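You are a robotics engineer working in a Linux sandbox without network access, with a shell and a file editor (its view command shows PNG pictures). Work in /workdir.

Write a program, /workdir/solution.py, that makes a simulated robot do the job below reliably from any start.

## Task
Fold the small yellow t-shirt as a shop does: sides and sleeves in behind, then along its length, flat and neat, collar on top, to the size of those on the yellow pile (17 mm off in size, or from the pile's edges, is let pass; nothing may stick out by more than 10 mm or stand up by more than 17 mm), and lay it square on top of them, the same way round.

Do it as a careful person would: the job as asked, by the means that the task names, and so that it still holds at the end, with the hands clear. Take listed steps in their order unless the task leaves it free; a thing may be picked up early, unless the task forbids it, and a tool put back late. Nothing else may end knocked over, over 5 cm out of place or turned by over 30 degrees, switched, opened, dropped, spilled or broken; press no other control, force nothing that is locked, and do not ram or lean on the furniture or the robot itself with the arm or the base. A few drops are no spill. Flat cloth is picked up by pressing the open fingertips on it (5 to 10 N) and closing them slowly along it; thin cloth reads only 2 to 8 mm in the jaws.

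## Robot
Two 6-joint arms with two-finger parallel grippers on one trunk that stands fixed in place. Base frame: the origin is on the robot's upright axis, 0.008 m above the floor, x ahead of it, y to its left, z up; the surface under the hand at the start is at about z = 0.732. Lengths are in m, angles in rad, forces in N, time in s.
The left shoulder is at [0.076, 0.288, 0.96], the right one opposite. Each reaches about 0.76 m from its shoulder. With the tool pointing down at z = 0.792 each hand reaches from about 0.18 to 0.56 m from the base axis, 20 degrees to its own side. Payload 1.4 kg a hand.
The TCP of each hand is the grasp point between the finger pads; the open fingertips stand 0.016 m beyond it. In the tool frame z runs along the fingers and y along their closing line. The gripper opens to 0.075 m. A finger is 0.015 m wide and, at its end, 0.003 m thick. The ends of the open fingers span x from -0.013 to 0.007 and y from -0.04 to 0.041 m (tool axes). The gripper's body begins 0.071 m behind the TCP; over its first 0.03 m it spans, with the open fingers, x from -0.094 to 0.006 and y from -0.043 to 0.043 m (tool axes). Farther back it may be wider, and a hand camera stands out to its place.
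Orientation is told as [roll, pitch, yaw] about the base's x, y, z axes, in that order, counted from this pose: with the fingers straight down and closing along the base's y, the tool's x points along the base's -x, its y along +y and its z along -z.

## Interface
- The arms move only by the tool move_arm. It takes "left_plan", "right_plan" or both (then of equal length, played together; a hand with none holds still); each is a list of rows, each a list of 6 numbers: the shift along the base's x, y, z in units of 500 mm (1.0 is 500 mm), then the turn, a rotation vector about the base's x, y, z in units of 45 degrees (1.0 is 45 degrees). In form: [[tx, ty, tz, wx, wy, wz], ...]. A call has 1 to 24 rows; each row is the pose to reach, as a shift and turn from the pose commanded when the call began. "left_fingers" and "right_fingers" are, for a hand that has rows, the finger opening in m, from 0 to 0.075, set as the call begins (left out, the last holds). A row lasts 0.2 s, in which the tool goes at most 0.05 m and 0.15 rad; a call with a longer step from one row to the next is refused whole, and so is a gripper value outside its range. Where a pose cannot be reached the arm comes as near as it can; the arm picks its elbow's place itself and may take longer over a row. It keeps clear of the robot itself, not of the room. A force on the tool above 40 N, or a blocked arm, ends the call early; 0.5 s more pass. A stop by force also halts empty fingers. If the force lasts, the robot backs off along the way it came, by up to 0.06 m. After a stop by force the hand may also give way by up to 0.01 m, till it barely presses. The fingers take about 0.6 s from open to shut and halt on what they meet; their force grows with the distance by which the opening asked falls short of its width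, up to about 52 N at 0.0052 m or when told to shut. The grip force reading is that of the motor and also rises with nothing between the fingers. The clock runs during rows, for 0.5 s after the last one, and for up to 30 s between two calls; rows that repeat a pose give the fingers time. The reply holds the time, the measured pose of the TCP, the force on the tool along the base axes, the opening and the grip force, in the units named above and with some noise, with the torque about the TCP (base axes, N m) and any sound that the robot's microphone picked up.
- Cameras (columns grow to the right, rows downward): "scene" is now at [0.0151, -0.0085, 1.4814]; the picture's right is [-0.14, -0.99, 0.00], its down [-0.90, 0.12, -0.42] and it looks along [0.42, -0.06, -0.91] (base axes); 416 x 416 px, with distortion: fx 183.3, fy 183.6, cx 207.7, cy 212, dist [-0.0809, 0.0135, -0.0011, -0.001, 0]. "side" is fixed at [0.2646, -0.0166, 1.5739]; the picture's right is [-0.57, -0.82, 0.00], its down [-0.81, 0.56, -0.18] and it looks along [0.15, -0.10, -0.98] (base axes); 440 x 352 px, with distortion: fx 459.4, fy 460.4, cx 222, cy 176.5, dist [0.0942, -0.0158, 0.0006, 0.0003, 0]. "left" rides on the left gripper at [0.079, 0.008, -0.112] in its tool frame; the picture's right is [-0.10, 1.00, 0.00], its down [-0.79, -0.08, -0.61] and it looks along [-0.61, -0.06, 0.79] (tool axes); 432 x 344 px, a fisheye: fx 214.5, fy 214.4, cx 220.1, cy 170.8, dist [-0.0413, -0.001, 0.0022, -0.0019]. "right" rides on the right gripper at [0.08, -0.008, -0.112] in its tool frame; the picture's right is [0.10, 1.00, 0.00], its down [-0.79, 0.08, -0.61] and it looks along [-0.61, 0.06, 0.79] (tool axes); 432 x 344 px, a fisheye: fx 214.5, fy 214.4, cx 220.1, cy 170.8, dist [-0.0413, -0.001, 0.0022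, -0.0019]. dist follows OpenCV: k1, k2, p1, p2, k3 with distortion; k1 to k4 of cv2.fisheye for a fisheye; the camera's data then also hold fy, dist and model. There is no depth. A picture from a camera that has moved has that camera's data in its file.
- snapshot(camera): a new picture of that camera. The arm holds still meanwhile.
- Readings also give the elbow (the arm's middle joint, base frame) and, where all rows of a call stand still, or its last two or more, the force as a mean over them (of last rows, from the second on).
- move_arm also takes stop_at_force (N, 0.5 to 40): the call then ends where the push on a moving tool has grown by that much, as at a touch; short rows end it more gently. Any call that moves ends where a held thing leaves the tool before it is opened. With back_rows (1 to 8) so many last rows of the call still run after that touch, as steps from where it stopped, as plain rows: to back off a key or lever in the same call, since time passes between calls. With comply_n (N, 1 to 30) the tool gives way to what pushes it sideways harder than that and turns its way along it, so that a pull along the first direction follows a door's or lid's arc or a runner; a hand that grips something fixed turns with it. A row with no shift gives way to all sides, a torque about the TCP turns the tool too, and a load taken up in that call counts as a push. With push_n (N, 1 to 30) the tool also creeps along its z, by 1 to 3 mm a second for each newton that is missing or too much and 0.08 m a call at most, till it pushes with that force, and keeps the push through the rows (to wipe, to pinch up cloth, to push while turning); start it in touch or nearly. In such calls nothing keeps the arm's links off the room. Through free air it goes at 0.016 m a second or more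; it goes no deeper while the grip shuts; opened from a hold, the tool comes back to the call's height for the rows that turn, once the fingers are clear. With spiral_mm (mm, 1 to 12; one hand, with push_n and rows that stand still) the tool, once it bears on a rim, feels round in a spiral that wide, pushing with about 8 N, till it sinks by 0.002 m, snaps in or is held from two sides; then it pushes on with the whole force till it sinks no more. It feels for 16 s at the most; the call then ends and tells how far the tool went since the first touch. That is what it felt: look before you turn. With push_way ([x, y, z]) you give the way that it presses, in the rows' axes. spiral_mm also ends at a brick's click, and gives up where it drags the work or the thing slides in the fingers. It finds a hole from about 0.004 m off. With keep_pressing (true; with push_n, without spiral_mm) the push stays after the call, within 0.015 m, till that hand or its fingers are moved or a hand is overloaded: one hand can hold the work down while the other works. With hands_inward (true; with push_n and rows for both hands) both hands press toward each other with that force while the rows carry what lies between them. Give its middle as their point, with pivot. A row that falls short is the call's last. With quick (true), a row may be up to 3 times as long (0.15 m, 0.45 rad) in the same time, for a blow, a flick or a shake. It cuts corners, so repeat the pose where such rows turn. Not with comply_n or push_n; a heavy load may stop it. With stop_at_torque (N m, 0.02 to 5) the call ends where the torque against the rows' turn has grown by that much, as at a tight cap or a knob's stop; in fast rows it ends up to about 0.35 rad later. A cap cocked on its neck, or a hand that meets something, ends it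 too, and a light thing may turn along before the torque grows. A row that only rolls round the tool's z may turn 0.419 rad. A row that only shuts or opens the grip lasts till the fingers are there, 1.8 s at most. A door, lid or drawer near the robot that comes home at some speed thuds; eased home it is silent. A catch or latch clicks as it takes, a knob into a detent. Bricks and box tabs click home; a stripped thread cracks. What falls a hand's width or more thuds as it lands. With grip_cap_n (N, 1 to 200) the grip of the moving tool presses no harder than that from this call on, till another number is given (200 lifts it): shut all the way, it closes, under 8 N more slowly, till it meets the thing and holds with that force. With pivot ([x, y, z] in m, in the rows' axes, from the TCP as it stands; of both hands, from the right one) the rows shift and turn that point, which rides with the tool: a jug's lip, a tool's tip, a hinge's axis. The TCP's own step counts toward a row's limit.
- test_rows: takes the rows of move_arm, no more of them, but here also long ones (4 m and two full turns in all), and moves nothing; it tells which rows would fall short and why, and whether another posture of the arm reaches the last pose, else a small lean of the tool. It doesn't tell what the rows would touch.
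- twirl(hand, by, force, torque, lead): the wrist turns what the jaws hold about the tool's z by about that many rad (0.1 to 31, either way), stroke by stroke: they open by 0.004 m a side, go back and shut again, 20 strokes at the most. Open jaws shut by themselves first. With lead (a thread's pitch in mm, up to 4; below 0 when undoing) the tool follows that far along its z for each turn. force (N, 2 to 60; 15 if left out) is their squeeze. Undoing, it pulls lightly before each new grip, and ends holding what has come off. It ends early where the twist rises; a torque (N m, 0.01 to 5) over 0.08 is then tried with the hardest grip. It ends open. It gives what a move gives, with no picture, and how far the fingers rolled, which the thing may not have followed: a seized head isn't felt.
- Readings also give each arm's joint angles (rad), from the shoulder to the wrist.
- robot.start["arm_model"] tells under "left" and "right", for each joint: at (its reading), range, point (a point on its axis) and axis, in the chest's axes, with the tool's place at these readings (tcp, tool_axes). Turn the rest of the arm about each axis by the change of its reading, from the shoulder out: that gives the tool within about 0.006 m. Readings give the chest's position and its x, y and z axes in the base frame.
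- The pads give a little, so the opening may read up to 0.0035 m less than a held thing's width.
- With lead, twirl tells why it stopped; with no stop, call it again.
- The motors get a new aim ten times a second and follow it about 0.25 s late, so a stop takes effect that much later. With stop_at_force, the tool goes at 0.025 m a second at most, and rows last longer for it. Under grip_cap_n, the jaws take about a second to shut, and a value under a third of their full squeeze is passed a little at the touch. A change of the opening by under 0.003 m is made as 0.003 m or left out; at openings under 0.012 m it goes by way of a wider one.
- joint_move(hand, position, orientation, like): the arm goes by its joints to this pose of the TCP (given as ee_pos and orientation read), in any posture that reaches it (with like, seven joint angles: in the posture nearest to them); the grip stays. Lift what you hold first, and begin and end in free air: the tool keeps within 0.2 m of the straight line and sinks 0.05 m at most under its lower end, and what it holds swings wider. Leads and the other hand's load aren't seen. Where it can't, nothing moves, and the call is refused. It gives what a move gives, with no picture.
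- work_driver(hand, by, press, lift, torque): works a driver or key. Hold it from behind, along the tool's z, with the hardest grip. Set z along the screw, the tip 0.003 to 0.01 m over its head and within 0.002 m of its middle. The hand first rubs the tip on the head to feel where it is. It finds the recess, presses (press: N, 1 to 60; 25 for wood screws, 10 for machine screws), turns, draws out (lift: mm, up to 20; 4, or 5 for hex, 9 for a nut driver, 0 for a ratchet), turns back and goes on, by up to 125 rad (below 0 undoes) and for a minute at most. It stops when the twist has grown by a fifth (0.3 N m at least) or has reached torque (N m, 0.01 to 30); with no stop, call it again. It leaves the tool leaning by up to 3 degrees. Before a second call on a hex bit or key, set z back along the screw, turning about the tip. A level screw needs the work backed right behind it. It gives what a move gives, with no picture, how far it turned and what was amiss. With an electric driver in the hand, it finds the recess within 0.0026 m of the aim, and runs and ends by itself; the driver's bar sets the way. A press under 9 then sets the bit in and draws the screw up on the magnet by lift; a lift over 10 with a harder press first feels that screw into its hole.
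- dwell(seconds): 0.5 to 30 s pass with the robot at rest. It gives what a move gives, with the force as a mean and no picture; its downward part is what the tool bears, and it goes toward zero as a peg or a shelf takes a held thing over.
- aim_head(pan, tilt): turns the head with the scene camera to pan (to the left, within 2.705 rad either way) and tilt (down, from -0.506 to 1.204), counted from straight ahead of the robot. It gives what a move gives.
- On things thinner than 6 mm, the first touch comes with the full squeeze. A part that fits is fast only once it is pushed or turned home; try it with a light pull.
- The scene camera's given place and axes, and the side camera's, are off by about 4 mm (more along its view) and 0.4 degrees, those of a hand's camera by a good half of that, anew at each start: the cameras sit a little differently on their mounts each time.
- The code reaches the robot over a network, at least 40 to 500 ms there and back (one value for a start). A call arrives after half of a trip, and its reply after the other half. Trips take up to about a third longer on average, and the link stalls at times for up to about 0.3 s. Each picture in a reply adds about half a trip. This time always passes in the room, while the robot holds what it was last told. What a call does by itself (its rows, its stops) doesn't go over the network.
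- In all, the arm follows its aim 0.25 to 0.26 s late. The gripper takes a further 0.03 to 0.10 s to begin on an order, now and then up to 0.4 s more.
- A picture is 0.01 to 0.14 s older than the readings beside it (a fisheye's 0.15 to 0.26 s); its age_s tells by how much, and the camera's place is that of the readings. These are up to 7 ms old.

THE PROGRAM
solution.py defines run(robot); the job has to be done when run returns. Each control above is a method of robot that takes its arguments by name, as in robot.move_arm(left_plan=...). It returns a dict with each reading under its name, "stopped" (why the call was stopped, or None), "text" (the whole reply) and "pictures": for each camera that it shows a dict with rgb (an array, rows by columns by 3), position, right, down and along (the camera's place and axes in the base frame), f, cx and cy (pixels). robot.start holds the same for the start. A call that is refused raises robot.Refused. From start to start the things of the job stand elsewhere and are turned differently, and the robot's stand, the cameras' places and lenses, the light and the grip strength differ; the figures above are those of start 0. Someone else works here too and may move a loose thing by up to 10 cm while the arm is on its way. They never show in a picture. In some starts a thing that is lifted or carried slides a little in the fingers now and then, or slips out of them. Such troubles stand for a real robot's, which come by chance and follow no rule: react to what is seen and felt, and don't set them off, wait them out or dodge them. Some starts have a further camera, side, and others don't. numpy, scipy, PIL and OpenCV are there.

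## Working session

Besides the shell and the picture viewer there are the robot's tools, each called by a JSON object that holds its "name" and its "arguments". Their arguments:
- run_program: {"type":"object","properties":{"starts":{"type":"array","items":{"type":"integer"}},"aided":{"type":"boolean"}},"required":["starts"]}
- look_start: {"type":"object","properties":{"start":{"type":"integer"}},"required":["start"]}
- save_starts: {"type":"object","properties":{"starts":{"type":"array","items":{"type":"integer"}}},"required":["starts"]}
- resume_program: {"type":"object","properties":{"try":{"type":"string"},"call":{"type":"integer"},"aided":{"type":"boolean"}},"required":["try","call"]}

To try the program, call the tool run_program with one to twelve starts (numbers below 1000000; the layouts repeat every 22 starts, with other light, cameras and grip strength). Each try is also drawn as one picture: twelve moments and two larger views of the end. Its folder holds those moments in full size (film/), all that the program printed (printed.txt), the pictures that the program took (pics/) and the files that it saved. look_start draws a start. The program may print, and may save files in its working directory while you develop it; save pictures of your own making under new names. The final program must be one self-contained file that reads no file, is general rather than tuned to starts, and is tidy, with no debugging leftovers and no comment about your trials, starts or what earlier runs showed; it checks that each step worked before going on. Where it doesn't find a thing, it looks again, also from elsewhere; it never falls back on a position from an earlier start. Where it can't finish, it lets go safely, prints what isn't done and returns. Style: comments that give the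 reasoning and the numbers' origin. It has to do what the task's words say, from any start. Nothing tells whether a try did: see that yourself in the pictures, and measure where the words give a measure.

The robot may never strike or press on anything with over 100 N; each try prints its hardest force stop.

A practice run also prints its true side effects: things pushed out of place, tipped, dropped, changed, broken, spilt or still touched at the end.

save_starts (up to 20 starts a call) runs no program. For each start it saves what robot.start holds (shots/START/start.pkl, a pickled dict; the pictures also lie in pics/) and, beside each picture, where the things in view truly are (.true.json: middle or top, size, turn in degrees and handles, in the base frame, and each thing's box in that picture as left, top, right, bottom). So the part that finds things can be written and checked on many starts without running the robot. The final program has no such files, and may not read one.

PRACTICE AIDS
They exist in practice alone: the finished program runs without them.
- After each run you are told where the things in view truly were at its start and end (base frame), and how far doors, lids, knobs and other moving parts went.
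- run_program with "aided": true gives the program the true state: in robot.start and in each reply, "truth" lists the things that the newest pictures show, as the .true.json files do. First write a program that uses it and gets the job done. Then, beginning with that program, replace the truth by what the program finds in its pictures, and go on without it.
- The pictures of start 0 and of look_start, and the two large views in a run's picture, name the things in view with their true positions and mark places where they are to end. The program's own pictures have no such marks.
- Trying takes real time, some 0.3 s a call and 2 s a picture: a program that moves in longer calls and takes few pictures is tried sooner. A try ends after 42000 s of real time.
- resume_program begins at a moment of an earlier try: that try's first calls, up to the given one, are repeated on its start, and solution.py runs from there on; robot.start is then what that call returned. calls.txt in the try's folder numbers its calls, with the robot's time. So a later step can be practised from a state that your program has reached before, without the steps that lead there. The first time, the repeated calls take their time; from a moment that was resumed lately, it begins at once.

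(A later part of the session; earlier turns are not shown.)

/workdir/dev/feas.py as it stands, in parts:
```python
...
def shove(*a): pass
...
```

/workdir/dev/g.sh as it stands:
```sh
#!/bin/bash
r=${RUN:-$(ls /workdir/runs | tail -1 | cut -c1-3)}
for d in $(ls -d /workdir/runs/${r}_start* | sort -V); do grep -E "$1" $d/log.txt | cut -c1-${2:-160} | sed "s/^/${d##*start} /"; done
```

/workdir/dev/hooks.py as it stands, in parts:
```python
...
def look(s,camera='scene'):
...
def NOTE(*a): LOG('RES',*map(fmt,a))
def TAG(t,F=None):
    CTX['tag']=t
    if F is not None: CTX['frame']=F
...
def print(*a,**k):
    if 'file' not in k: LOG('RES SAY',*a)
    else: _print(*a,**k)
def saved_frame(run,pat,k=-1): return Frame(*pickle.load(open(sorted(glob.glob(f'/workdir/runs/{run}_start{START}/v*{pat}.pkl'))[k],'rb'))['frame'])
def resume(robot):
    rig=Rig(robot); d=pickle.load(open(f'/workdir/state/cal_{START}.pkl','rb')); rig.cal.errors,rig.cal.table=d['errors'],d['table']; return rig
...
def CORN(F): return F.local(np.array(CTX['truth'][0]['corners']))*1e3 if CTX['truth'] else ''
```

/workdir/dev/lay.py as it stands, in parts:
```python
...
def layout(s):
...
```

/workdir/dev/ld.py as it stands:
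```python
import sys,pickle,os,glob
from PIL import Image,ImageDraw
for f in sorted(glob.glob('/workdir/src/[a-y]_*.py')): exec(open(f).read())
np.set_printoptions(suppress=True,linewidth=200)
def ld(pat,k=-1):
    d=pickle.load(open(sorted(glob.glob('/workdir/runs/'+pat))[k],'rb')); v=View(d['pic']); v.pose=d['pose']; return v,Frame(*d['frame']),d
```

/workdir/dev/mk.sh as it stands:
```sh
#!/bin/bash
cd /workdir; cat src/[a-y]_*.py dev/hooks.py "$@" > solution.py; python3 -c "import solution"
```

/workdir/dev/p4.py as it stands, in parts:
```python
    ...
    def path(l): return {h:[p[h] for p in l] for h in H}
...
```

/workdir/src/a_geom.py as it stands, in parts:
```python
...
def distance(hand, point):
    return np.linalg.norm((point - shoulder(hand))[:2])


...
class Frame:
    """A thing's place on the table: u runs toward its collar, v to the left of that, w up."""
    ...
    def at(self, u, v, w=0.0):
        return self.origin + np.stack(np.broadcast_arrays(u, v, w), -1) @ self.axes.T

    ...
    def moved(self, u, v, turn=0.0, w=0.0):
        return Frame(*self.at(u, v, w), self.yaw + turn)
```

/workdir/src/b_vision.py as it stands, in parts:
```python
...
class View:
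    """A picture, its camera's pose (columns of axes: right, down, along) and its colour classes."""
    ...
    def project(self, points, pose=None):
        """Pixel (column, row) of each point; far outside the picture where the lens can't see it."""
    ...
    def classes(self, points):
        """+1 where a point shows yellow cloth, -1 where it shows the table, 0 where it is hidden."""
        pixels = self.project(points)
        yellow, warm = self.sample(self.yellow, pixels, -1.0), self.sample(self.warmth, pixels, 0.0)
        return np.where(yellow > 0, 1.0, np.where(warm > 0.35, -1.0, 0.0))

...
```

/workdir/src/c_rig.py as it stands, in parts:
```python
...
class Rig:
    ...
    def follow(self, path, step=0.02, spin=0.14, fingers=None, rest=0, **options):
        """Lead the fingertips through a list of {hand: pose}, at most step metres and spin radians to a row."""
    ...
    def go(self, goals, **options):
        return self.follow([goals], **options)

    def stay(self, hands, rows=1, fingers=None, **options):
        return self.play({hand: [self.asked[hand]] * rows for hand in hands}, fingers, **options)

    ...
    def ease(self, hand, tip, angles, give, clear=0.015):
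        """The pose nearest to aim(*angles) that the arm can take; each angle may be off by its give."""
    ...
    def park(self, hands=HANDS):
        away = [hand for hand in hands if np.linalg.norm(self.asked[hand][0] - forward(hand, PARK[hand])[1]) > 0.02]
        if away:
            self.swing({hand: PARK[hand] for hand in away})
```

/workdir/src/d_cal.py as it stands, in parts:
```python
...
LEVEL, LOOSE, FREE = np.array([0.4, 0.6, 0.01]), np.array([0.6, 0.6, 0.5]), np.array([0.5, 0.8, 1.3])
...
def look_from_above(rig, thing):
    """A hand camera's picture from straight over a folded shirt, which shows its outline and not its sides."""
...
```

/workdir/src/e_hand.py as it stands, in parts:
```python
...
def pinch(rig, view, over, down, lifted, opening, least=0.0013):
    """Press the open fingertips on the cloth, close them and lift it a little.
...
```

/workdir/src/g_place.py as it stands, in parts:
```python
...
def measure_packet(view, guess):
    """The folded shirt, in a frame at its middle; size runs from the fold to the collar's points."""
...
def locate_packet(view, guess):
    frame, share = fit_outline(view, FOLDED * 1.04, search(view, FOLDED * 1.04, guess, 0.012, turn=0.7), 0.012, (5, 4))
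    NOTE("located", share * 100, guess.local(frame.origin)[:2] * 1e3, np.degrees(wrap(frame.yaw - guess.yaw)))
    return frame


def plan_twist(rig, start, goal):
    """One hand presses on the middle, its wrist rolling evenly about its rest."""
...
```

View /tmp/a.png

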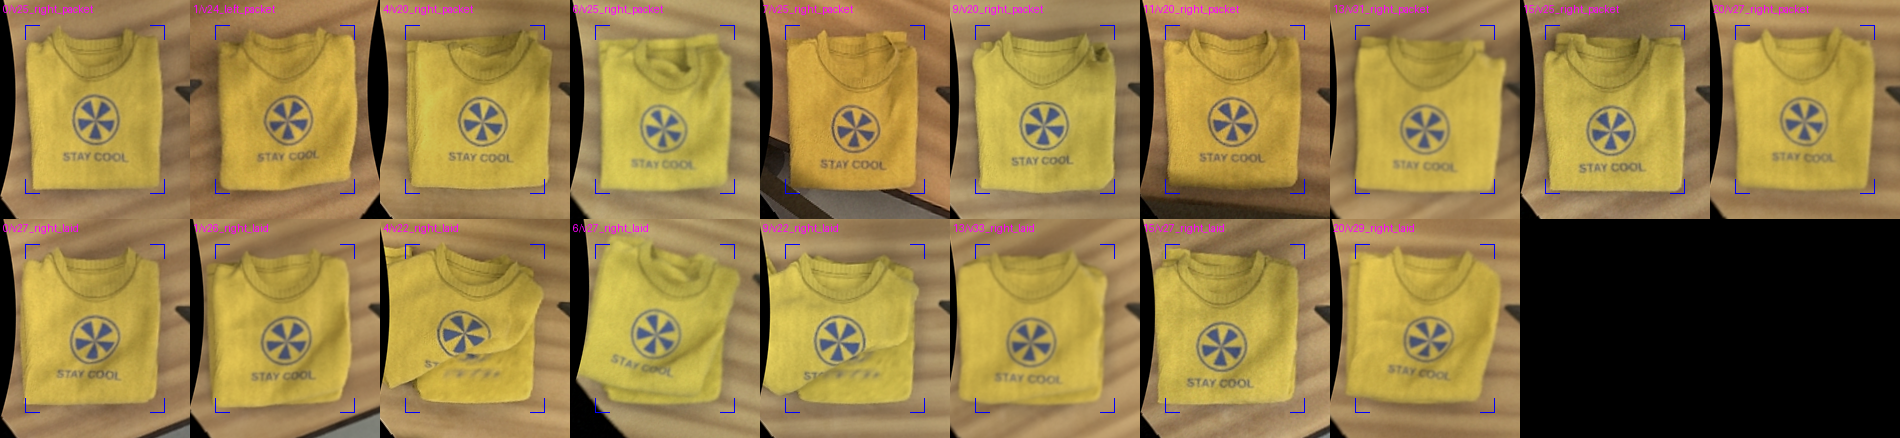

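```bash
cd /workdir && cat > /tmp/l2.py <<'E'
import sys; sys.path.insert(0,'/workdir/dev')
from lay import *
from PIL import Image,ImageDraw
ims=[]
for s in range(22):
    F,P=layout(s); D=lambda u,v,h='right':round(distance(h,P.at(u,v)),2)
    print(s,P.origin[:2].round(2),round(np.degrees(P.yaw)),'pile',D(0,0),'behind: grip',D(0.15,0),'centre',D(0.25,0),'diag: grip',D(0.125,0.125),'centre',D(0.22,0.2),D(0.22,0.2,'left'),'end corner',D(-0.1,-0.085),P.at(-0.1,-0.085)[:2].round(2),'end fold',D(-0.1,0),P.at(-0.1,0)[:2].round(2))
    v=View(pickle.load(open(f'/workdir/shots/{s}/start.pkl','rb'))['pictures']['scene']); r=0.0034
    uv=v.project(Frame(0,0,F.origin[2],0).at(1.0-np.arange(270)[:,None]*r,0.2-np.arange(310)*r)).astype(np.float32)
    im=Image.fromarray(cv2.remap(v.lens['rgb'],uv[...,0],uv[...,1],cv2.INTER_LINEAR)); d=ImageDraw.Draw(im)
    px=lambda p:[((0.2-q[1])/r,(1.0-q[0])/r) for q in p]
    for (u,w),c in (((0,0),(0,0,255)),((0.25,0),(255,0,0)),((0.22,0.2),(0,255,0))):
        d.polygon(px(P.at(u+np.array([-1,1,1,-1])*.11,w+np.array([1,1,-1,-1])*.09)),outline=c)
    d.text((3,3),str(s),fill=(255,0,255)); ims.append(im)
M=Image.new('RGB',(310*6,270*4))
for k,i in enumerate(ims): M.paste(i,(k%6*310,k//6*270))
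M.resize((1500,871)).save('/tmp/a.png')
E
python3 /tmp/l2.py
```

```text
0 [ 0.35 -0.51] -27 pile 0.36 behind: grip 0.51 centre 0.61 diag: grip 0.48 centre 0.59 0.93 end corner 0.29 [ 0.22 -0.54] end fold 0.26 [ 0.26 -0.47]
1 [ 0.5  -0.23] -11 pile 0.45 behind: grip 0.59 centre 0.69 diag: grip 0.61 centre 0.73 0.79 end corner 0.33 [ 0.39 -0.3 ] end fold 0.35 [ 0.4  -0.21]
2 [ 0.41 -0.43] -9 pile 0.38 behind: grip 0.52 centre 0.62 diag: grip 0.5 centre 0.6 0.83 end corner 0.31 [ 0.3 -0.5] end fold 0.28 [ 0.32 -0.41]
3 [ 0.38 -0.42] 9 pile 0.34 behind: grip 0.47 centre 0.57 diag: grip 0.42 centre 0.51 0.7 end corner 0.32 [ 0.29 -0.52] end fold 0.26 [ 0.28 -0.44]
4 [ 0.37 -0.49] 3 pile 0.36 behind: grip 0.49 centre 0.59 diag: grip 0.43 centre 0.52 0.78 end corner 0.35 [ 0.27 -0.58] end fold 0.29 [ 0.27 -0.5 ]
5 [ 0.44 -0.5 ] 16 pile 0.43 behind: grip 0.55 centre 0.63 diag: grip 0.46 centre 0.53 0.77 end corner 0.44 [ 0.36 -0.61] end fold 0.36 [ 0.34 -0.53]
6 [ 0.57 -0.26] 15 pile 0.51 behind: grip 0.66 centre 0.76 diag: grip 0.63 centre 0.73 0.74 end corner 0.44 [ 0.5  -0.37] end fold 0.41 [ 0.47 -0.29]
7 [ 0.43 -0.32] 35 pile 0.37 behind: grip 0.5 centre 0.59 diag: grip 0.43 centre 0.51 0.55 end corner 0.37 [ 0.4  -0.45] end fold 0.3 [ 0.35 -0.38]
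8 [ 0.35 -0.42] 4 pile 0.31 behind: grip 0.45 centre 0.55 diag: grip 0.4 centre 0.5 0.71 end corner 0.29 [ 0.25 -0.51] end fold 0.23 [ 0.25 -0.43]
9 [ 0.39 -0.4 ] -8 pile 0.34 behind: grip 0.49 centre 0.59 diag: grip 0.47 centre 0.58 0.78 end corner 0.28 [ 0.28 -0.47] end fold 0.25 [ 0.29 -0.39]
10 [ 0.43 -0.29] 9 pile 0.37 behind: grip 0.52 centre 0.62 diag: grip 0.5 centre 0.61 0.67 end corner 0.3 [ 0.35 -0.39] end fold 0.27 [ 0.33 -0.31]
11 [ 0.3  -0.44] 5 pile 0.28 behind: grip 0.41 centre 0.51 diag: grip 0.36 centre 0.45 0.69 end corner 0.28 [ 0.21 -0.54] end fold 0.21 [ 0.2  -0.45]
12 [ 0.38 -0.54] 8 pile 0.4 behind: grip 0.52 centre 0.61 diag: grip 0.44 centre 0.51 0.8 end corner 0.41 [ 0.3  -0.64] end fold 0.34 [ 0.28 -0.55]
13 [ 0.4  -0.56] -38 pile 0.42 behind: grip 0.57 centre 0.67 diag: grip 0.56 centre 0.67 1.05 end corner 0.33 [ 0.26 -0.56] end fold 0.32 [ 0.32 -0.49]
14 [ 0.54 -0.46] 9 pile 0.51 behind: grip 0.65 centre 0.74 diag: grip 0.59 centre 0.67 0.85 end corner 0.48 [ 0.46 -0.56] end fold 0.42 [ 0.44 -0.48]
15 [ 0.36 -0.58] -36 pile 0.41 behind: grip 0.56 centre 0.66 diag: grip 0.54 centre 0.64 1.04 end corner 0.34 [ 0.23 -0.59] end fold 0.31 [ 0.28 -0.53]
16 [ 0.36 -0.34] -6 pile 0.31 behind: grip 0.46 centre 0.56 diag: grip 0.45 centre 0.56 0.72 end corner 0.23 [ 0.26 -0.42] end fold 0.21 [ 0.27 -0.33]
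17 [ 0.49 -0.37] 1 pile 0.43 behind: grip 0.58 centre 0.68 diag: grip 0.55 centre 0.66 0.79 end corner 0.36 [ 0.39 -0.45] end fold 0.34 [ 0.39 -0.37]
18 [ 0.41 -0.4 ] 17 pile 0.36 behind: grip 0.49 centre 0.59 diag: grip 0.43 centre 0.52 0.67 end corner 0.35 [ 0.34 -0.51] end fold 0.28 [ 0.31 -0.43]
19 [ 0.34 -0.48] -33 pile 0.33 behind: grip 0.48 centre 0.58 diag: grip 0.48 centre 0.59 0.93 end corner 0.25 [ 0.21 -0.5 ] end fold 0.23 [ 0.26 -0.43]
20 [ 0.5  -0.31] 10 pile 0.44 behind: grip 0.58 centre 0.68 diag: grip 0.56 centre 0.66 0.72 end corner 0.37 [ 0.41 -0.41] end fold 0.34 [ 0.4  -0.33]
21 [ 0.34 -0.44] -8 pile 0.32 behind: grip 0.46 centre 0.56 diag: grip 0.43 centre 0.53 0.78 end corner 0.27 [ 0.23 -0.51] end fold 0.22 [ 0.24 -0.43]
```

View /tmp/a.png

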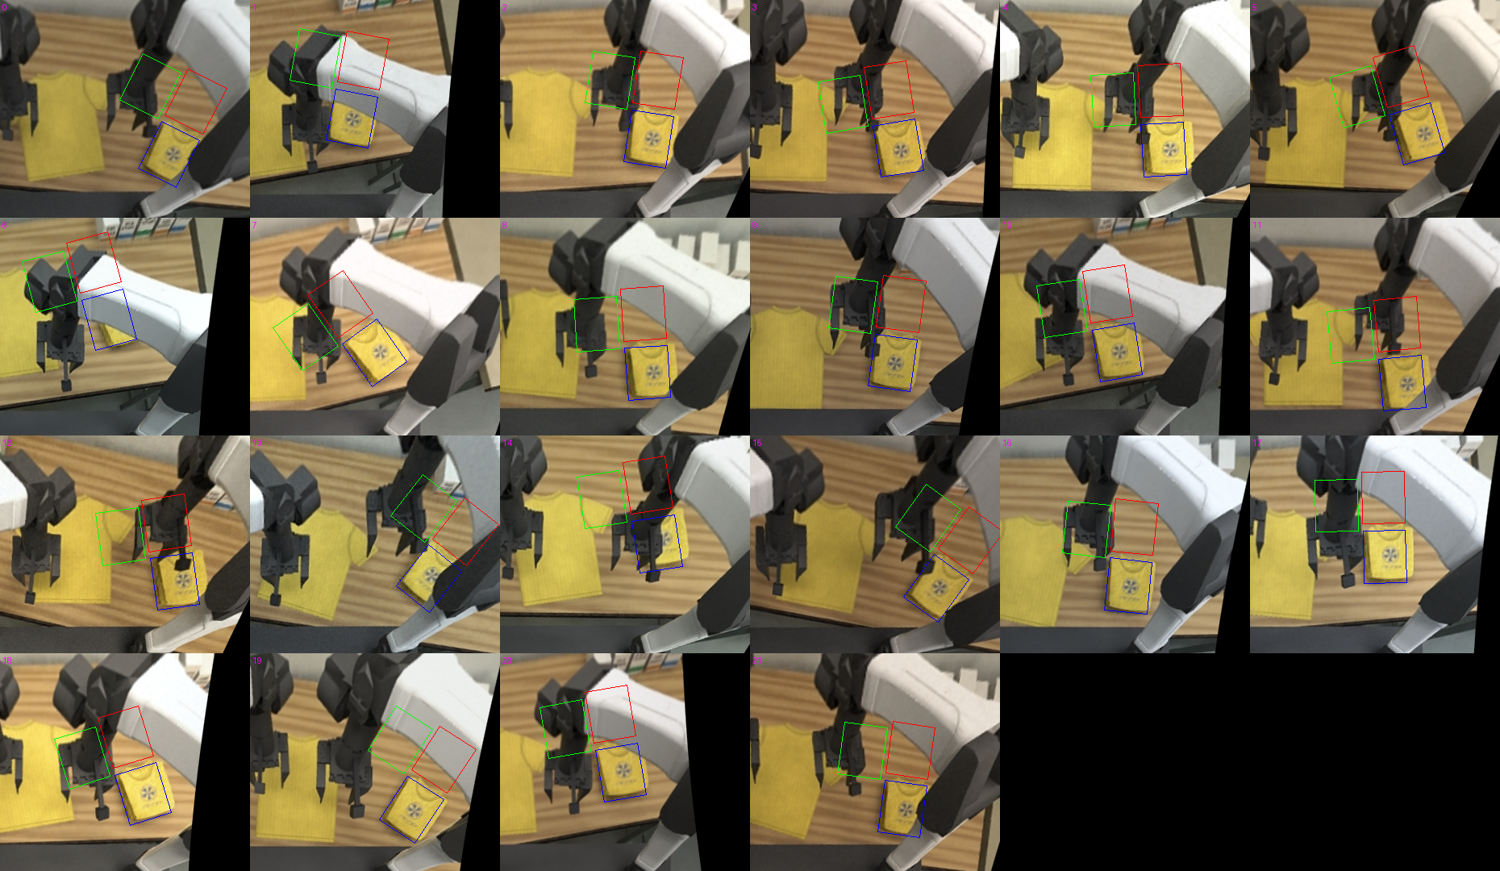

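```bash
cd /workdir && cat > dev/s4.py <<'E'
def setup(robot,run):
    rig=resume(robot); rig.pile=saved_frame(run,'laid').moved(0.22,0); return rig,rig.pile
def put(rig,frame,u,v,yaw=0.0):
    TAG('turn',frame.moved(-0.22,0)); view=rig.look(); frame=locate_packet(view,frame)
    frame,plan=plan_twist(rig,frame,Frame(*rig.pile.at(u,v)[:2],rig.cal.table,rig.pile.yaw+yaw)); shove(rig,view,plan); return frame
def drag2(rig,frame,spot,heading,a,op,out,phi,path,look=True,sweep=0.03,op2=0.03):
    """spot: edge point as shares of half length and half width; path: (distance left, height, lean)"""
    pile=rig.pile; TAG('packet',frame.moved(-0.22,0)); view=rig.look(); NOTE('before',CORN(pile))
    def pose(frame,p,height,lean=a,give=np.array([0.1,0.7,0.1])): return {'right':rig.ease('right',frame.at(*p,height),(frame.yaw+heading,0.0,lean),give)}
    packet=measure_packet(look_from_above(rig,frame),frame); frame=packet.frame; rig.park(['left'])
    inward=np.array([-np.sin(heading),np.cos(heading)]); edge=np.multiply(spot,[packet.length/2,packet.widths[0]/2]); p=edge+inward*(op/2*np.cos(a)-out)
    if pinch(rig,view,pose(frame,p,0.09,give=LOOSE),pose(frame,p,0.016),pose(frame,p,0.03),op,0.001) is None: return
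    TAG('drag',pile.moved(-0.22,0)); back=np.array([np.cos(phi),np.sin(phi)])
    for d,w,l in path:
        rig.go(pose(pile,p+d*back,w,l,LOOSE))
        if look: rig.look(); NOTE('at',d*1e3,w*1e3,CORN(pile)); rig.look('right')
    e=p+d*back-sweep*inward
    rig.stay(['right'],fingers=op2); rig.follow([pose(pile,e,w,l,LOOSE),pose(pile,e,0.08,l,LOOSE)],step=0.015)
    TAG('laid',pile.moved(-0.22,0)); v=look_from_above(rig,pile); rig.park(); rig.look(); NOTE('end',CORN(pile)); measure_packet(v,pile)
E
cat > dev/seq.py <<'E'
"""the newest try's hand pictures of the drag, small, and before/after from above"""
exec(open('/workdir/dev/ld.py').read())
d='/workdir/runs/'+(sys.argv[1] if len(sys.argv)>1 else sorted(os.listdir('/workdir/runs'))[-1])
fs=sorted(glob.glob(d+'/v*t_drag.pkl')); fs=[fs[int(k)] for k in np.linspace(0,len(fs)-1,min(4,len(fs))).round()]
os.system('W=208 python3 /workdir/dev/top.py '+' '.join(sorted(glob.glob(d+'/v*t_packet.pkl'))[-1:]+sorted(glob.glob(d+'/v*t_laid.pkl'))[-1:]))
a=np.array(Image.open('/tmp/a.png'))
Image.fromarray(np.hstack([pickle.load(open(f,'rb'))['pic']['rgb'][:a.shape[0],50:390] for f in fs]+[a])).save('/tmp/a.png')
E
cat > dev/v.py <<'E'
def main(robot):
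    rig,pile=setup(robot,'034'); f=put(rig,saved_frame('034','packet').moved(0.22,0),0.235,0.21)
    drag2(rig,f,(-0.97,-0.97),-0.8,0.25,0.055,0.006,0.77,((0.29,0.025,0.25),(0.24,0.06,0.3),(0.18,0.075,0.3),(0.12,0.075,0.3),(0.06,0.07,0.3),(0.025,0.05,0.3),(0.005,0.018,0.3)))
E
dev/mk.sh dev/s4.py dev/v.py
```

```text
(no output)
```

{"name": "resume_program", "arguments": {"try": "034_start4", "call": 80, "aided": true}}

```text
start 4: the program ran to its end; ended at 215 s after 44 calls; force stops 0; side effects: none; picture: runs/036_start4/film.png
truly, at the start (base frame, m): small yellow t-shirt middle [0.431, -0.02, 0.745], its own corners (two of the hem, then the upper outer ends) [[0.196, -0.182, 0.744], [0.203, 0.151, 0.744], [0.55, 0.229, 0.744], [0.54, -0.275, 0.745]], the middle of its top edge [0.634, -0.025, 0.744], 100% lying open; folded yellow t-shirt middle [0.369, -0.49, 0.773], turned -87.0 degrees; folded yellow t-shirt middle [0.381, -0.483, 0.752], turned -90.0 degrees
truly, at the end (base frame, m): small yellow t-shirt middle [0.344, -0.479, 0.796], its own corners (two of the hem, then the upper outer ends) [[0.405, -0.411, 0.789], [0.428, -0.501, 0.791], [0.34, -0.502, 0.8], [0.34, -0.458, 0.789]], the middle of its top edge [0.466, -0.475, 0.785], 31% lying open; folded yellow t-shirt middle [0.369, -0.491, 0.773], turned -87.0 degrees; folded yellow t-shirt middle [0.381, -0.483, 0.752], turned -90.0 degrees
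```

```bash
cd /workdir && dev/g.sh RES; python3 dev/land.py b; python3 dev/seq.py; grep -n "snapshot" runs/036_start4/calls.txt | tail -22 | head -5
```

```text
4 RES located 52 [0 3] -1.4
4 RES before [116 304 -14 118 120 -26 321 129 -22 324 292 -25]
4 RES packet 229 [191 199] [-5 6] 1.8
4 RES gap 5.0 [6]
4 RES at 290 25.0 [79 277 -13 88 133 34 298 115 -30 285 253 -25]
4 RES at 240 60 [26 227 -3 52 96 67 246 67 -34 227 205 -25]
4 RES at 180 75 [-22 177 -3 44 23 80 198 30 -37 180 174 -26]
4 RES at 120 75 [-67 136 -7 0 -17 80 169 18 -14 141 162 -30]
4 RES at 60 70 [-105 110 10 -41 -57 78 133 -18 -3 102 130 -22]
4 RES at 25.0 50 [-127 96 23 -67 -81 58 117 -35 7 83 117 4]
4 RES at 5.0 18.0 [-133 88 24 -79 -95 27 110 -43 10 78 107 13]
4 RES end [-134 89 22 -111 -89 21 110 -44 9 78 108 12]
4 RES packet 224 [191 195] [-6 10] 7.9
   4 fold u  117  120 ( 0.8°) L 306 295 R  123  132 neck 338 213 hem 282 290 top 37
   4 fold u -132 -109 ( 7.6°) L  92 111 R  -86  -41 neck  98  11 hem  40  58 top 34 gap 5.0 pile [ 0 -1] 0
80:80 155.2 s snapshot
81:81 155.7 s snapshot
83:83 159.6 s snapshot
89:89 175.2 s snapshot
91:91 180.2 s snapshot
```

View /tmp/a.png

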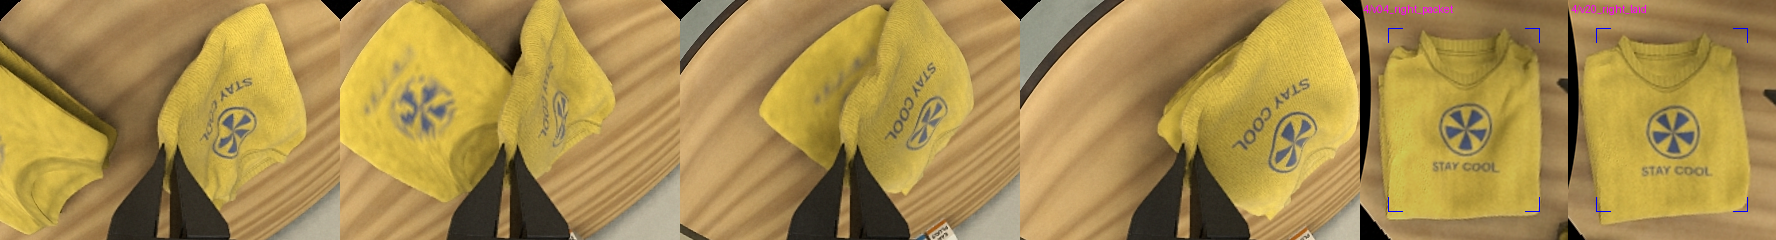

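```bash
cd /workdir && python3 - <<'E'
s=open('dev/s4.py').read()
s=s.replace("look=True,sweep=0.03,op2=0.03):","look=True,sweep=0.03,op2=0.03,lift=()):")
s=s.replace("    for d,w,l in path:\n","    if lift: rig.follow([pose(frame,p+d*back,w,l,FREE) for d,w,l in lift],step=0.03); rig.look('right')\n    for d,w,l in path:\n").replace("rig.go(pose(pile,p+d*back,w,l,LOOSE))","rig.go(pose(pile,p+d*back,w,l,HANG),step=0.025)").replace("w,l,FREE) for d","w,l,HANG) for d")
s="HANG=np.array([0.2,0.6,1.3])\n"+s
open('dev/s4.py','w').write(s)
E
cat > dev/v.py <<'E'
def main(robot):
    rig,pile=setup(robot,'034'); f=saved_frame('034','packet').moved(0.22,0)
    drag2(rig,f,(-0.97,-0.97),-0.8,0.25,0.055,0.006,0.72,((0.25,0.29,0.3),(0.24,0.24,0.3),(0.16,0.19,0.3),(0.08,0.13,0.3),(0.03,0.06,0.3),(0.005,0.018,0.3)),lift=((0.02,0.08,0.3),(0.08,0.17,0.3),(0.16,0.24,0.3),(0.23,0.32,0.3)))
E
dev/mk.sh dev/s4.py dev/v.py
```

```text
(no output)
```

{"name": "resume_program", "arguments": {"try": "034_start4", "call": 80, "aided": true}}

```text
start 4: the program ran to its end; ended at 202 s after 35 calls; force stops 0; side effects: none; picture: runs/037_start4/film.png
truly, at the start (base frame, m): small yellow t-shirt middle [0.431, -0.02, 0.745], its own corners (two of the hem, then the upper outer ends) [[0.196, -0.182, 0.744], [0.203, 0.151, 0.744], [0.55, 0.229, 0.744], [0.54, -0.275, 0.745]], the middle of its top edge [0.634, -0.025, 0.744], 100% lying open; folded yellow t-shirt middle [0.369, -0.49, 0.773], turned -87.0 degrees; folded yellow t-shirt middle [0.381, -0.483, 0.752], turned -90.0 degrees
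truly, at the end (base frame, m): small yellow t-shirt middle [0.355, -0.469, 0.794], its own corners (two of the hem, then the upper outer ends) [[0.406, -0.394, 0.774], [0.398, -0.486, 0.79], [0.366, -0.458, 0.809], [0.437, -0.347, 0.743]], the middle of its top edge [0.457, -0.502, 0.791], 32% lying open; folded yellow t-shirt middle [0.369, -0.491, 0.773], turned -87.0 degrees; folded yellow t-shirt middle [0.381, -0.483, 0.752], turned -90.0 degrees
```

```bash
cd /workdir && dev/g.sh RES; python3 dev/land.py b; python3 dev/seq.py
```

```text
4 RES before [-118 342 -15 -114 158 -27 88 167 -21 91 329 -25]
4 RES packet 225 [189 195] [6 10] -0.2
4 RES gap 6.5 [7]
4 RES at 250 290 [30 67 35 157 3 173 193 111 85 51 193 79]
4 RES at 240 240 [6 79 11 151 0 121 180 93 55 22 183 28]
4 RES at 160 190 [-43 139 -14 77 -53 65 129 58 -14 78 164 -23]
4 RES at 80 130 [-53 133 -38 -31 -44 109 88 -33 11 73 168 -15]
4 RES at 30 60 [-102 -40 69 51 -81 14 109 101 1 9 177 -33]
4 RES at 5.0 18.0 [-118 -56 27 41 -93 15 80 148 -37 -14 171 -35]
4 RES end [-117 -77 17 42 -92 16 80 149 -37 -13 172 -36]
4 RES packet 223 [171 248] [-2 27] 28.5
   4 fold u -117 -113 ( 1.4°) L 344 332 R  160  170 neck 104 250 hem  49  57 top 38
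   4 fold u  -12 -115 (-22.5°) L 175 152 R  -74  -88 neck  87 -16 hem  42  29 top 51 gap 6.1 pile [ 0 -1] 0
```

View /tmp/a.png

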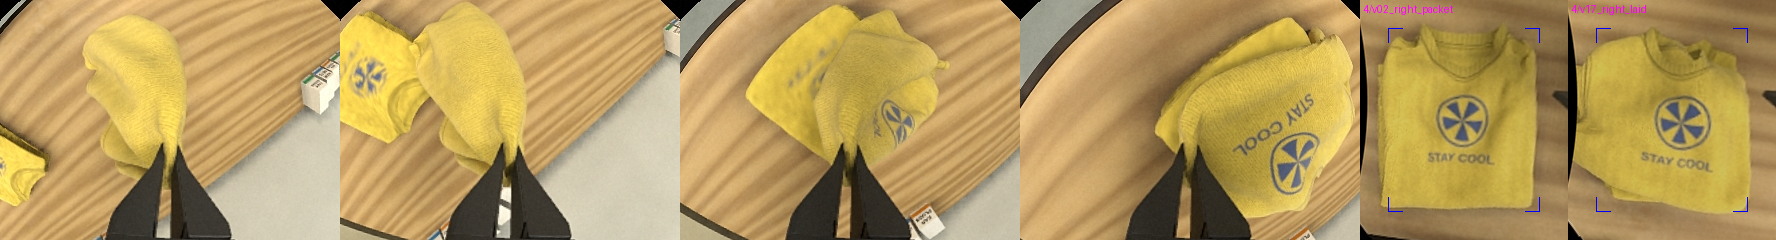

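```bash
cd /workdir && grep -h "^def \|^#" dev/x*.py dev/p3.py dev/p4.py dev/s1.py | cut -c1-150; cat > dev/v.py <<'E'
def main(robot):
    rig,pile=setup(robot,'034'); f=put(rig,saved_frame('034','packet').moved(0.22,0),0.26,0.22); f=put(rig,f,0.26,0.0)
    drag2(rig,f,(-1,0),-1.57,0.3,0.055,0.006,0.0,((0.245,0.03,0.3),(0.21,0.06,0.3),(0.15,0.07,0.3),(0.1,0.07,0.3),(0.05,0.06,0.3),(0.025,0.045,0.3),(0.005,0.018,0.3)))
E
dev/mk.sh dev/s4.py dev/v.py
```

```text
def saved_frame(run,pat): return Frame(*pickle.load(open(sorted(glob.glob(f'/workdir/runs/{run}_start{START}/v*{pat}.pkl'))[-1],'rb'))['frame'])
def resume(robot):
def blob_rect(view,C,z=0.012,half=0.2):
def show(rig,C,name):
def run(robot):
def side_drag(rig,C,size,pile,P):
def main(robot):
def side_flip(rig,C,size,pile,P):
def main(robot):
def flip2(rig,C,size,V={}):
def twist(rig,C,goal,turn,push=4):
def main(robot):
def ptruth(rig,pile):
def main(robot):
def plan_side(rig,F,side,h,P,extra=0.0):
def pinch(rig,H,rows=2):
def side_fold(rig,F,side,V,extra=0.0):
def edge_at(e,side,us=(0.04,0.13,0.22,0.31,0.38)): return [int(round(side*1e3*np.median(e[abs(e[:,0]-u)<0.02,1]))) if (abs(e[:,0]-u)<0.02).any() else 
def strip_frame(view,F,u0=0.02,u1=0.40,z=0.008):
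def length_pose(rig,h,G,P,u,z,lean=0.0,give=RELEASE,dv=0.0): return rig.ease(h,G.at(u,SIDE[h]*(P['v']+dv),z),(G.yaw-SIDE[h]*np.pi/2,P['pitch'],SIDE[h]
def length_fold(rig,F,hem,V):
def plan_place(rig,G,pile,P):
def above(rig,pile): return rig.ease('right',pile.at(0.03,-0.02,0.21),(pile.yaw-np.pi/2,0,0.4),FREE)
def place(rig,G,pile,V):
def profile(rig,pile):
def pat(rig,pile):
def slide_away(rig,F,by):
def true_pile(robot,rig,F):
def run(robot):
def between(A,B,s): return Frame(*(A.origin+(B.origin-A.origin)*s),A.yaw+(B.yaw-A.yaw)*s)
def shove(rig,A,B,spots,op,z,push=4,step=0.015):
def measure_strip(view,F):
def collar_fold(rig,G,w,V):
def side_drag(rig,C,size,pile,P):
def top_look(rig,C,name):
def get_pile(robot,rig,F):
def main(robot):
def disturbed(*a): return False
def profile(view,F,side,us=(0.02,0.05,0.12,0.22,0.32,0.39)):
def arc_of(rig,hand,F,side,held,P,floor):
def draw(rng):
def main(robot):
```

{"name": "resume_program", "arguments": {"try": "034_start4", "call": 80, "aided": true}}

```text
start 4: the program ran to its end; ended at 233 s after 52 calls; force stops 0; side effects: none; picture: runs/038_start4/film.png
truly, at the start (base frame, m): small yellow t-shirt middle [0.431, -0.02, 0.745], its own corners (two of the hem, then the upper outer ends) [[0.196, -0.182, 0.744], [0.203, 0.151, 0.744], [0.55, 0.229, 0.744], [0.54, -0.275, 0.745]], the middle of its top edge [0.634, -0.025, 0.744], 100% lying open; folded yellow t-shirt middle [0.369, -0.49, 0.773], turned -87.0 degrees; folded yellow t-shirt middle [0.381, -0.483, 0.752], turned -90.0 degrees
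truly, at the end (base frame, m): small yellow t-shirt middle [0.365, -0.498, 0.797], its own corners (two of the hem, then the upper outer ends) [[0.444, -0.456, 0.789], [0.441, -0.547, 0.789], [0.358, -0.516, 0.797], [0.367, -0.478, 0.789]], the middle of its top edge [0.482, -0.514, 0.785], 29% lying open; folded yellow t-shirt middle [0.369, -0.49, 0.773], turned -87.0 degrees; folded yellow t-shirt middle [0.381, -0.483, 0.752], turned -90.0 degrees
```

```bash
cd /workdir && dev/g.sh RES; python3 dev/land.py b; python3 dev/seq.py
```

```text
4 RES located 52 [0 3] -1.4
4 RES located 62 [-2 7] -2.6
4 RES before [151 87 -14 164 -96 -27 366 -75 -22 360 86 -24]
4 RES packet 228 [193 198] [11 5] 5.6
4 RES gap 3.6 [3]
4 RES at 245 30 [129 89 29 125 -84 35 307 -94 -24 324 67 -24]
4 RES at 210 60 [86 83 46 83 -84 67 276 -74 -32 267 58 -25]
4 RES at 150 70 [36 87 61 24 -83 73 190 -110 -28 221 52 -27]
4 RES at 100 70 [-10 85 57 -23 -86 70 151 -110 -14 174 62 -30]
4 RES at 50 60 [-58 86 51 -72 -86 62 109 -115 18 139 63 9]
4 RES at 25.0 45 [-79 88 36 -94 -86 48 93 -114 21 123 65 15]
4 RES at 5.0 18.0 [-95 89 19 -112 -87 24 82 -111 26 111 63 20]
4 RES end [-96 88 16 -116 -87 7 83 -112 22 111 64 18]
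4 RES packet 222 [179 201] [8 -8] -3.5
   4 fold u  153  166 ( 4.2°) L  89  89 R  -94  -72 neck 378   8 hem 320 334 top 36
   4 fold u  -94 -114 (-6.3°) L  90  66 R  -85 -110 neck 112 -30 hem  77  69 top 36 gap 3.6 pile [0 0] 0
```

View /tmp/a.png

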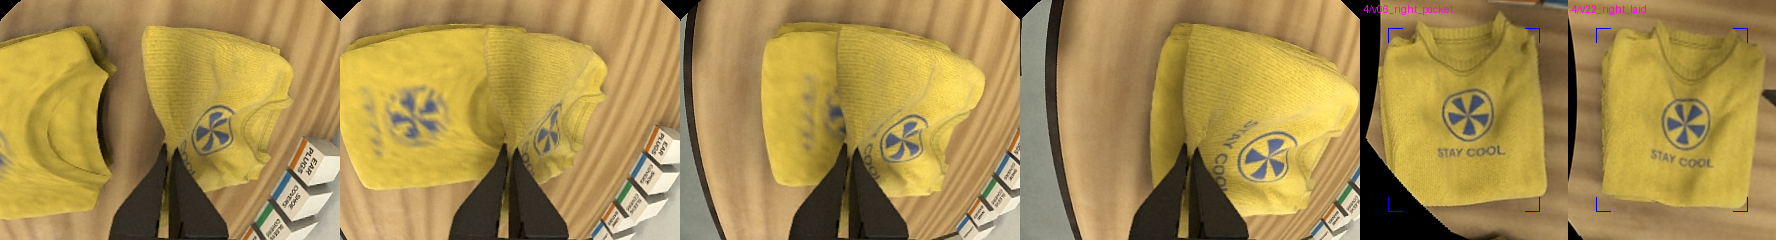

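```bash
cd /workdir && cat >> dev/s4.py <<'E'
def drag3(rig,frame,spot,heading,a,op,out,axle,path,sweep=0.03,op2=0.03):
    """path: (axle's offset from its place u, v, yaw, height, look)"""
    pile=rig.pile; TAG('packet',frame.moved(-0.22,0)); view=rig.look(); NOTE('before',CORN(pile))
    def pose(frame,p,height,lean=a,give=np.array([0.1,0.7,0.1])): return {'right':rig.ease('right',frame.at(*p,height),(frame.yaw+heading,0.0,lean),give)}
    packet=measure_packet(look_from_above(rig,frame),frame); frame=packet.frame; rig.park(['left'])
    inward=np.array([-np.sin(heading),np.cos(heading)]); edge=np.multiply(spot,[packet.length/2,packet.widths[0]/2]); p=edge+inward*(op/2*np.cos(a)-out)
    if pinch(rig,view,pose(frame,p,0.09,give=LOOSE),pose(frame,p,0.016),pose(frame,p,0.03),op,0.001) is None: return
    TAG('drag',pile.moved(-0.22,0))
    for u,v,yaw,w,look in path:
        f=pile.moved(axle[0]+u,axle[1]+v,yaw).moved(-axle[0],-axle[1]); rig.go(pose(f,p,w,0.3,LOOSE))
        if look: rig.look(); NOTE('at',u*1e3,v*1e3,np.degrees(yaw),CORN(f)); rig.look('right')
    e=p-sweep*inward
    rig.stay(['right'],fingers=op2); rig.follow([pose(f,e,w,0.3,LOOSE),pose(f,e,0.08,0.3,LOOSE)],step=0.015)
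    TAG('laid',pile.moved(-0.22,0)); v=look_from_above(rig,pile); rig.park(); rig.look(); NOTE('end',CORN(pile)); measure_packet(v,pile)
E
cat > dev/v.py <<'E'
def main(robot):
    rig,pile=setup(robot,'034'); f=put(rig,saved_frame('034','packet').moved(0.22,0),0.06,0.28,0.8)
    drag3(rig,f,(-0.97,-0.97),-0.8,0.25,0.055,0.006,(0.045,0.04),((0.022,0.225,0.8,0.03,0),(0.02,0.18,0.8,0.06,0),(0.02,0.12,0.8,0.07,1),(0.02,0.07,0.75,0.06,1),(0.018,0.045,0.55,0.045,1),(0.013,0.025,0.3,0.035,1),(0.008,0.012,0.12,0.03,0),(0.003,0.003,0.0,0.018,1)))
E
dev/mk.sh dev/s4.py dev/v.py
```

```text
(no output)
```

{"name": "resume_program", "arguments": {"try": "034_start4", "call": 80, "aided": true}}

```text
start 4: the program ran to its end; ended at 216 s after 41 calls; force stops 0; side effects: none; picture: runs/039_start4/film.png
truly, at the start (base frame, m): small yellow t-shirt middle [0.431, -0.02, 0.745], its own corners (two of the hem, then the upper outer ends) [[0.196, -0.182, 0.744], [0.203, 0.151, 0.744], [0.55, 0.229, 0.744], [0.54, -0.275, 0.745]], the middle of its top edge [0.634, -0.025, 0.744], 100% lying open; folded yellow t-shirt middle [0.369, -0.49, 0.773], turned -87.0 degrees; folded yellow t-shirt middle [0.381, -0.483, 0.752], turned -90.0 degrees
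truly, at the end (base frame, m): small yellow t-shirt middle [0.362, -0.507, 0.796], its own corners (two of the hem, then the upper outer ends) [[0.439, -0.46, 0.789], [0.436, -0.554, 0.79], [0.351, -0.526, 0.798], [0.364, -0.486, 0.789]], the middle of its top edge [0.479, -0.535, 0.786], 29% lying open; folded yellow t-shirt middle [0.369, -0.491, 0.773], turned -87.0 degrees; folded yellow t-shirt middle [0.381, -0.483, 0.752], turned -90.0 degrees
```

```bash
cd /workdir && dev/g.sh RES; python3 dev/land.py b; python3 dev/seq.py
```

```text
4 RES located 52 [0 3] -1.4
4 RES before [-97 268 -15 31 135 -26 173 279 -24 65 400 -25]
4 RES packet 224 [189 195] [-7 7] -1.0
4 RES gap 6.5 [5]
4 RES at 20.0 120 46 [-104 85 28 -118 -64 80 56 -122 -37 89 21 -29]
4 RES at 20.0 70 43 [-100 84 26 -117 -62 69 67 -108 -37 98 30 -15]
4 RES at 18.0 45 32 [-94 86 24 -116 -65 54 58 -126 -1 108 35 3]
4 RES at 13.0 25.0 17.2 [-95 86 23 -118 -66 43 64 -133 21 112 39 10]
4 RES at 3.0 3.0 0.0 [-116 -68 24 68 -133 19 113 44 16 -95 84 21]
4 RES end [-116 -90 22 70 -131 18 117 48 15 -92 86 22]
4 RES packet 222 [192 208] [6 -14] -2.5
   4 fold u  -96   32 (44.2°) L 269 402 R  138  138 neck 131 351 hem  52 123 top 37
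   4 fold u  -90 -114 (-7.5°) L  89  52 R  -87 -128 neck 108 -50 hem  72  64 top 36 gap 6.3 pile [ 0 -1] 0
```

View /tmp/a.png

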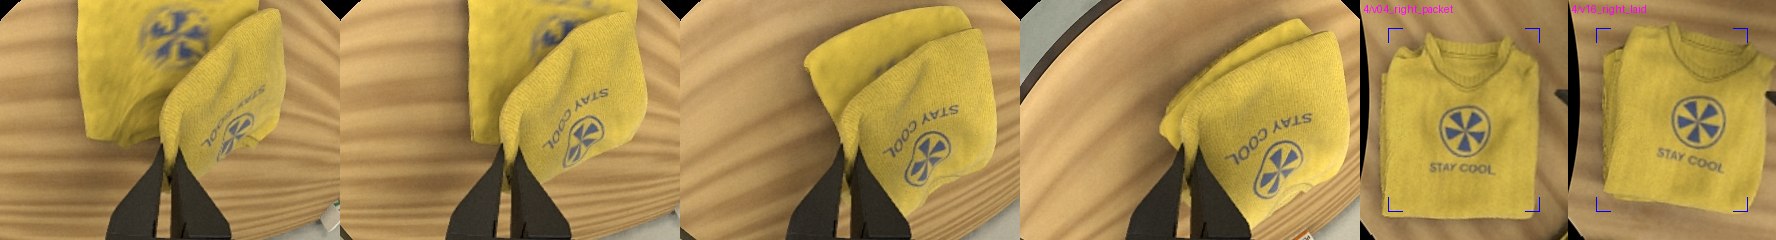

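```bash
cd /workdir && cat > /tmp/pr.py <<'E'
exec(open('/workdir/dev/ld.py').read())
def NOTE(*a): pass
def find_print(view, guess, span=0.05):
    grid = 0.0015*np.arange(-90,91); u,v=np.meshgrid(grid,grid,indexing='ij')
    ink = np.float32(view.classes(guess.at(u,v))<1)
    r=np.hypot(u,v)[59:-59,59:-59]; disc,rim=r<0.033,abs(r-0.041)<0.005
    score=cv2.filter2D(ink,-1,disc/disc.sum()-1.5*rim/rim.sum())*(np.hypot(u,v)<span)
    k=score.argmax(); c=np.array([u.flat[k],v.flat[k]]); P=np.stack([u,v],-1)[ink>0]
    for _ in range(2): c=P[np.linalg.norm(P-c,axis=1)<0.04].mean(0)
    T=P[abs(np.linalg.norm(P-c,axis=1)-0.06)<0.017]-c
    return c,score.max(),T,ink
ims=[]
for f in sorted(glob.glob('/workdir/runs/034*/v*t_packet.pkl')):
    v,F,d=ld(f.split('runs/')[1]); v.warmth[:]=1; F=F.moved(0.22,0); p=measure_packet(v,F)
    c,s,T,ink=find_print(v,p.frame.moved(0,0,w=0.018)); m=T.mean(0)
    print(f.split('start')[1],(c*1e3).round(),round(s,2),len(T),round(np.linalg.norm(m)*1e3),np.degrees(np.arctan2(-m[1],-m[0])).round(1)); ims.append(ink[::-1,::-1])
for f in sorted(glob.glob('/workdir/runs/036*/v*t_drag.pkl'))[-3:]+glob.glob('/workdir/runs/036*/v*t_laid.pkl')+sorted(glob.glob('/workdir/runs/039*/v*t_drag.pkl'))[-1:]+glob.glob('/workdir/runs/039*/v*t_laid.pkl'):
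    v,F,d=ld(f.split('runs/')[1]); c,s,T,ink=find_print(v,F.moved(0.22,0,w=0.02),0.08); print(f.split('runs/')[1],(c*1e3).round(),round(s,2)); ims.append(ink[::-1,::-1])
ims+=[ims[0]*0]*9
Image.fromarray(np.uint8(255*np.vstack([np.hstack(ims[:9]),np.hstack(ims[9:18])]))).resize((1200,266)).save('/tmp/a.png')
E
python3 /tmp/pr.py
```

```text
0/v26_right_packet.pkl [-14.  -4.] 0.77 281 49 -0.9
1/v27_left_packet.pkl [-1.  2.] 0.78 238 49 0.8
10/v25_right_packet.pkl [-4. -9.] 0.8 296 48 -9.2
11/v23_right_packet.pkl [4. 1.] 0.77 282 46 175.7
12/v26_right_packet.pkl [-6.  0.] 0.81 285 48 -5.4
13/v28_right_packet.pkl [-2.  2.] 0.8 266 48 -0.8
15/v26_right_packet.pkl [-6. -1.] 0.77 264 48 -0.1
20/v27_right_packet.pkl [-6. -4.] 0.79 266 47 -9.6
4/v22_right_packet.pkl [-5. -7.] 0.79 254 47 -5.5
6/v26_right_packet.pkl [-5. -3.] 0.81 263 48 -1.8
7/v23_right_packet.pkl [-7.  1.] 0.77 286 47 -6.9
9/v21_right_packet.pkl [-5. -1.] 0.77 272 47 -4.5
036_start4/v15_right_drag.pkl [26. 33.] 0.43
036_start4/v17_right_drag.pkl [-4. 10.] 0.5
036_start4/v19_right_drag.pkl [-13.  -1.] 0.57
036_start4/v20_right_laid.pkl [-15.  -1.] 0.78
039_start4/v15_right_drag.pkl [ -1. -30.] 0.56
039_start4/v16_right_laid.pkl [ -2. -32.] 0.78
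```

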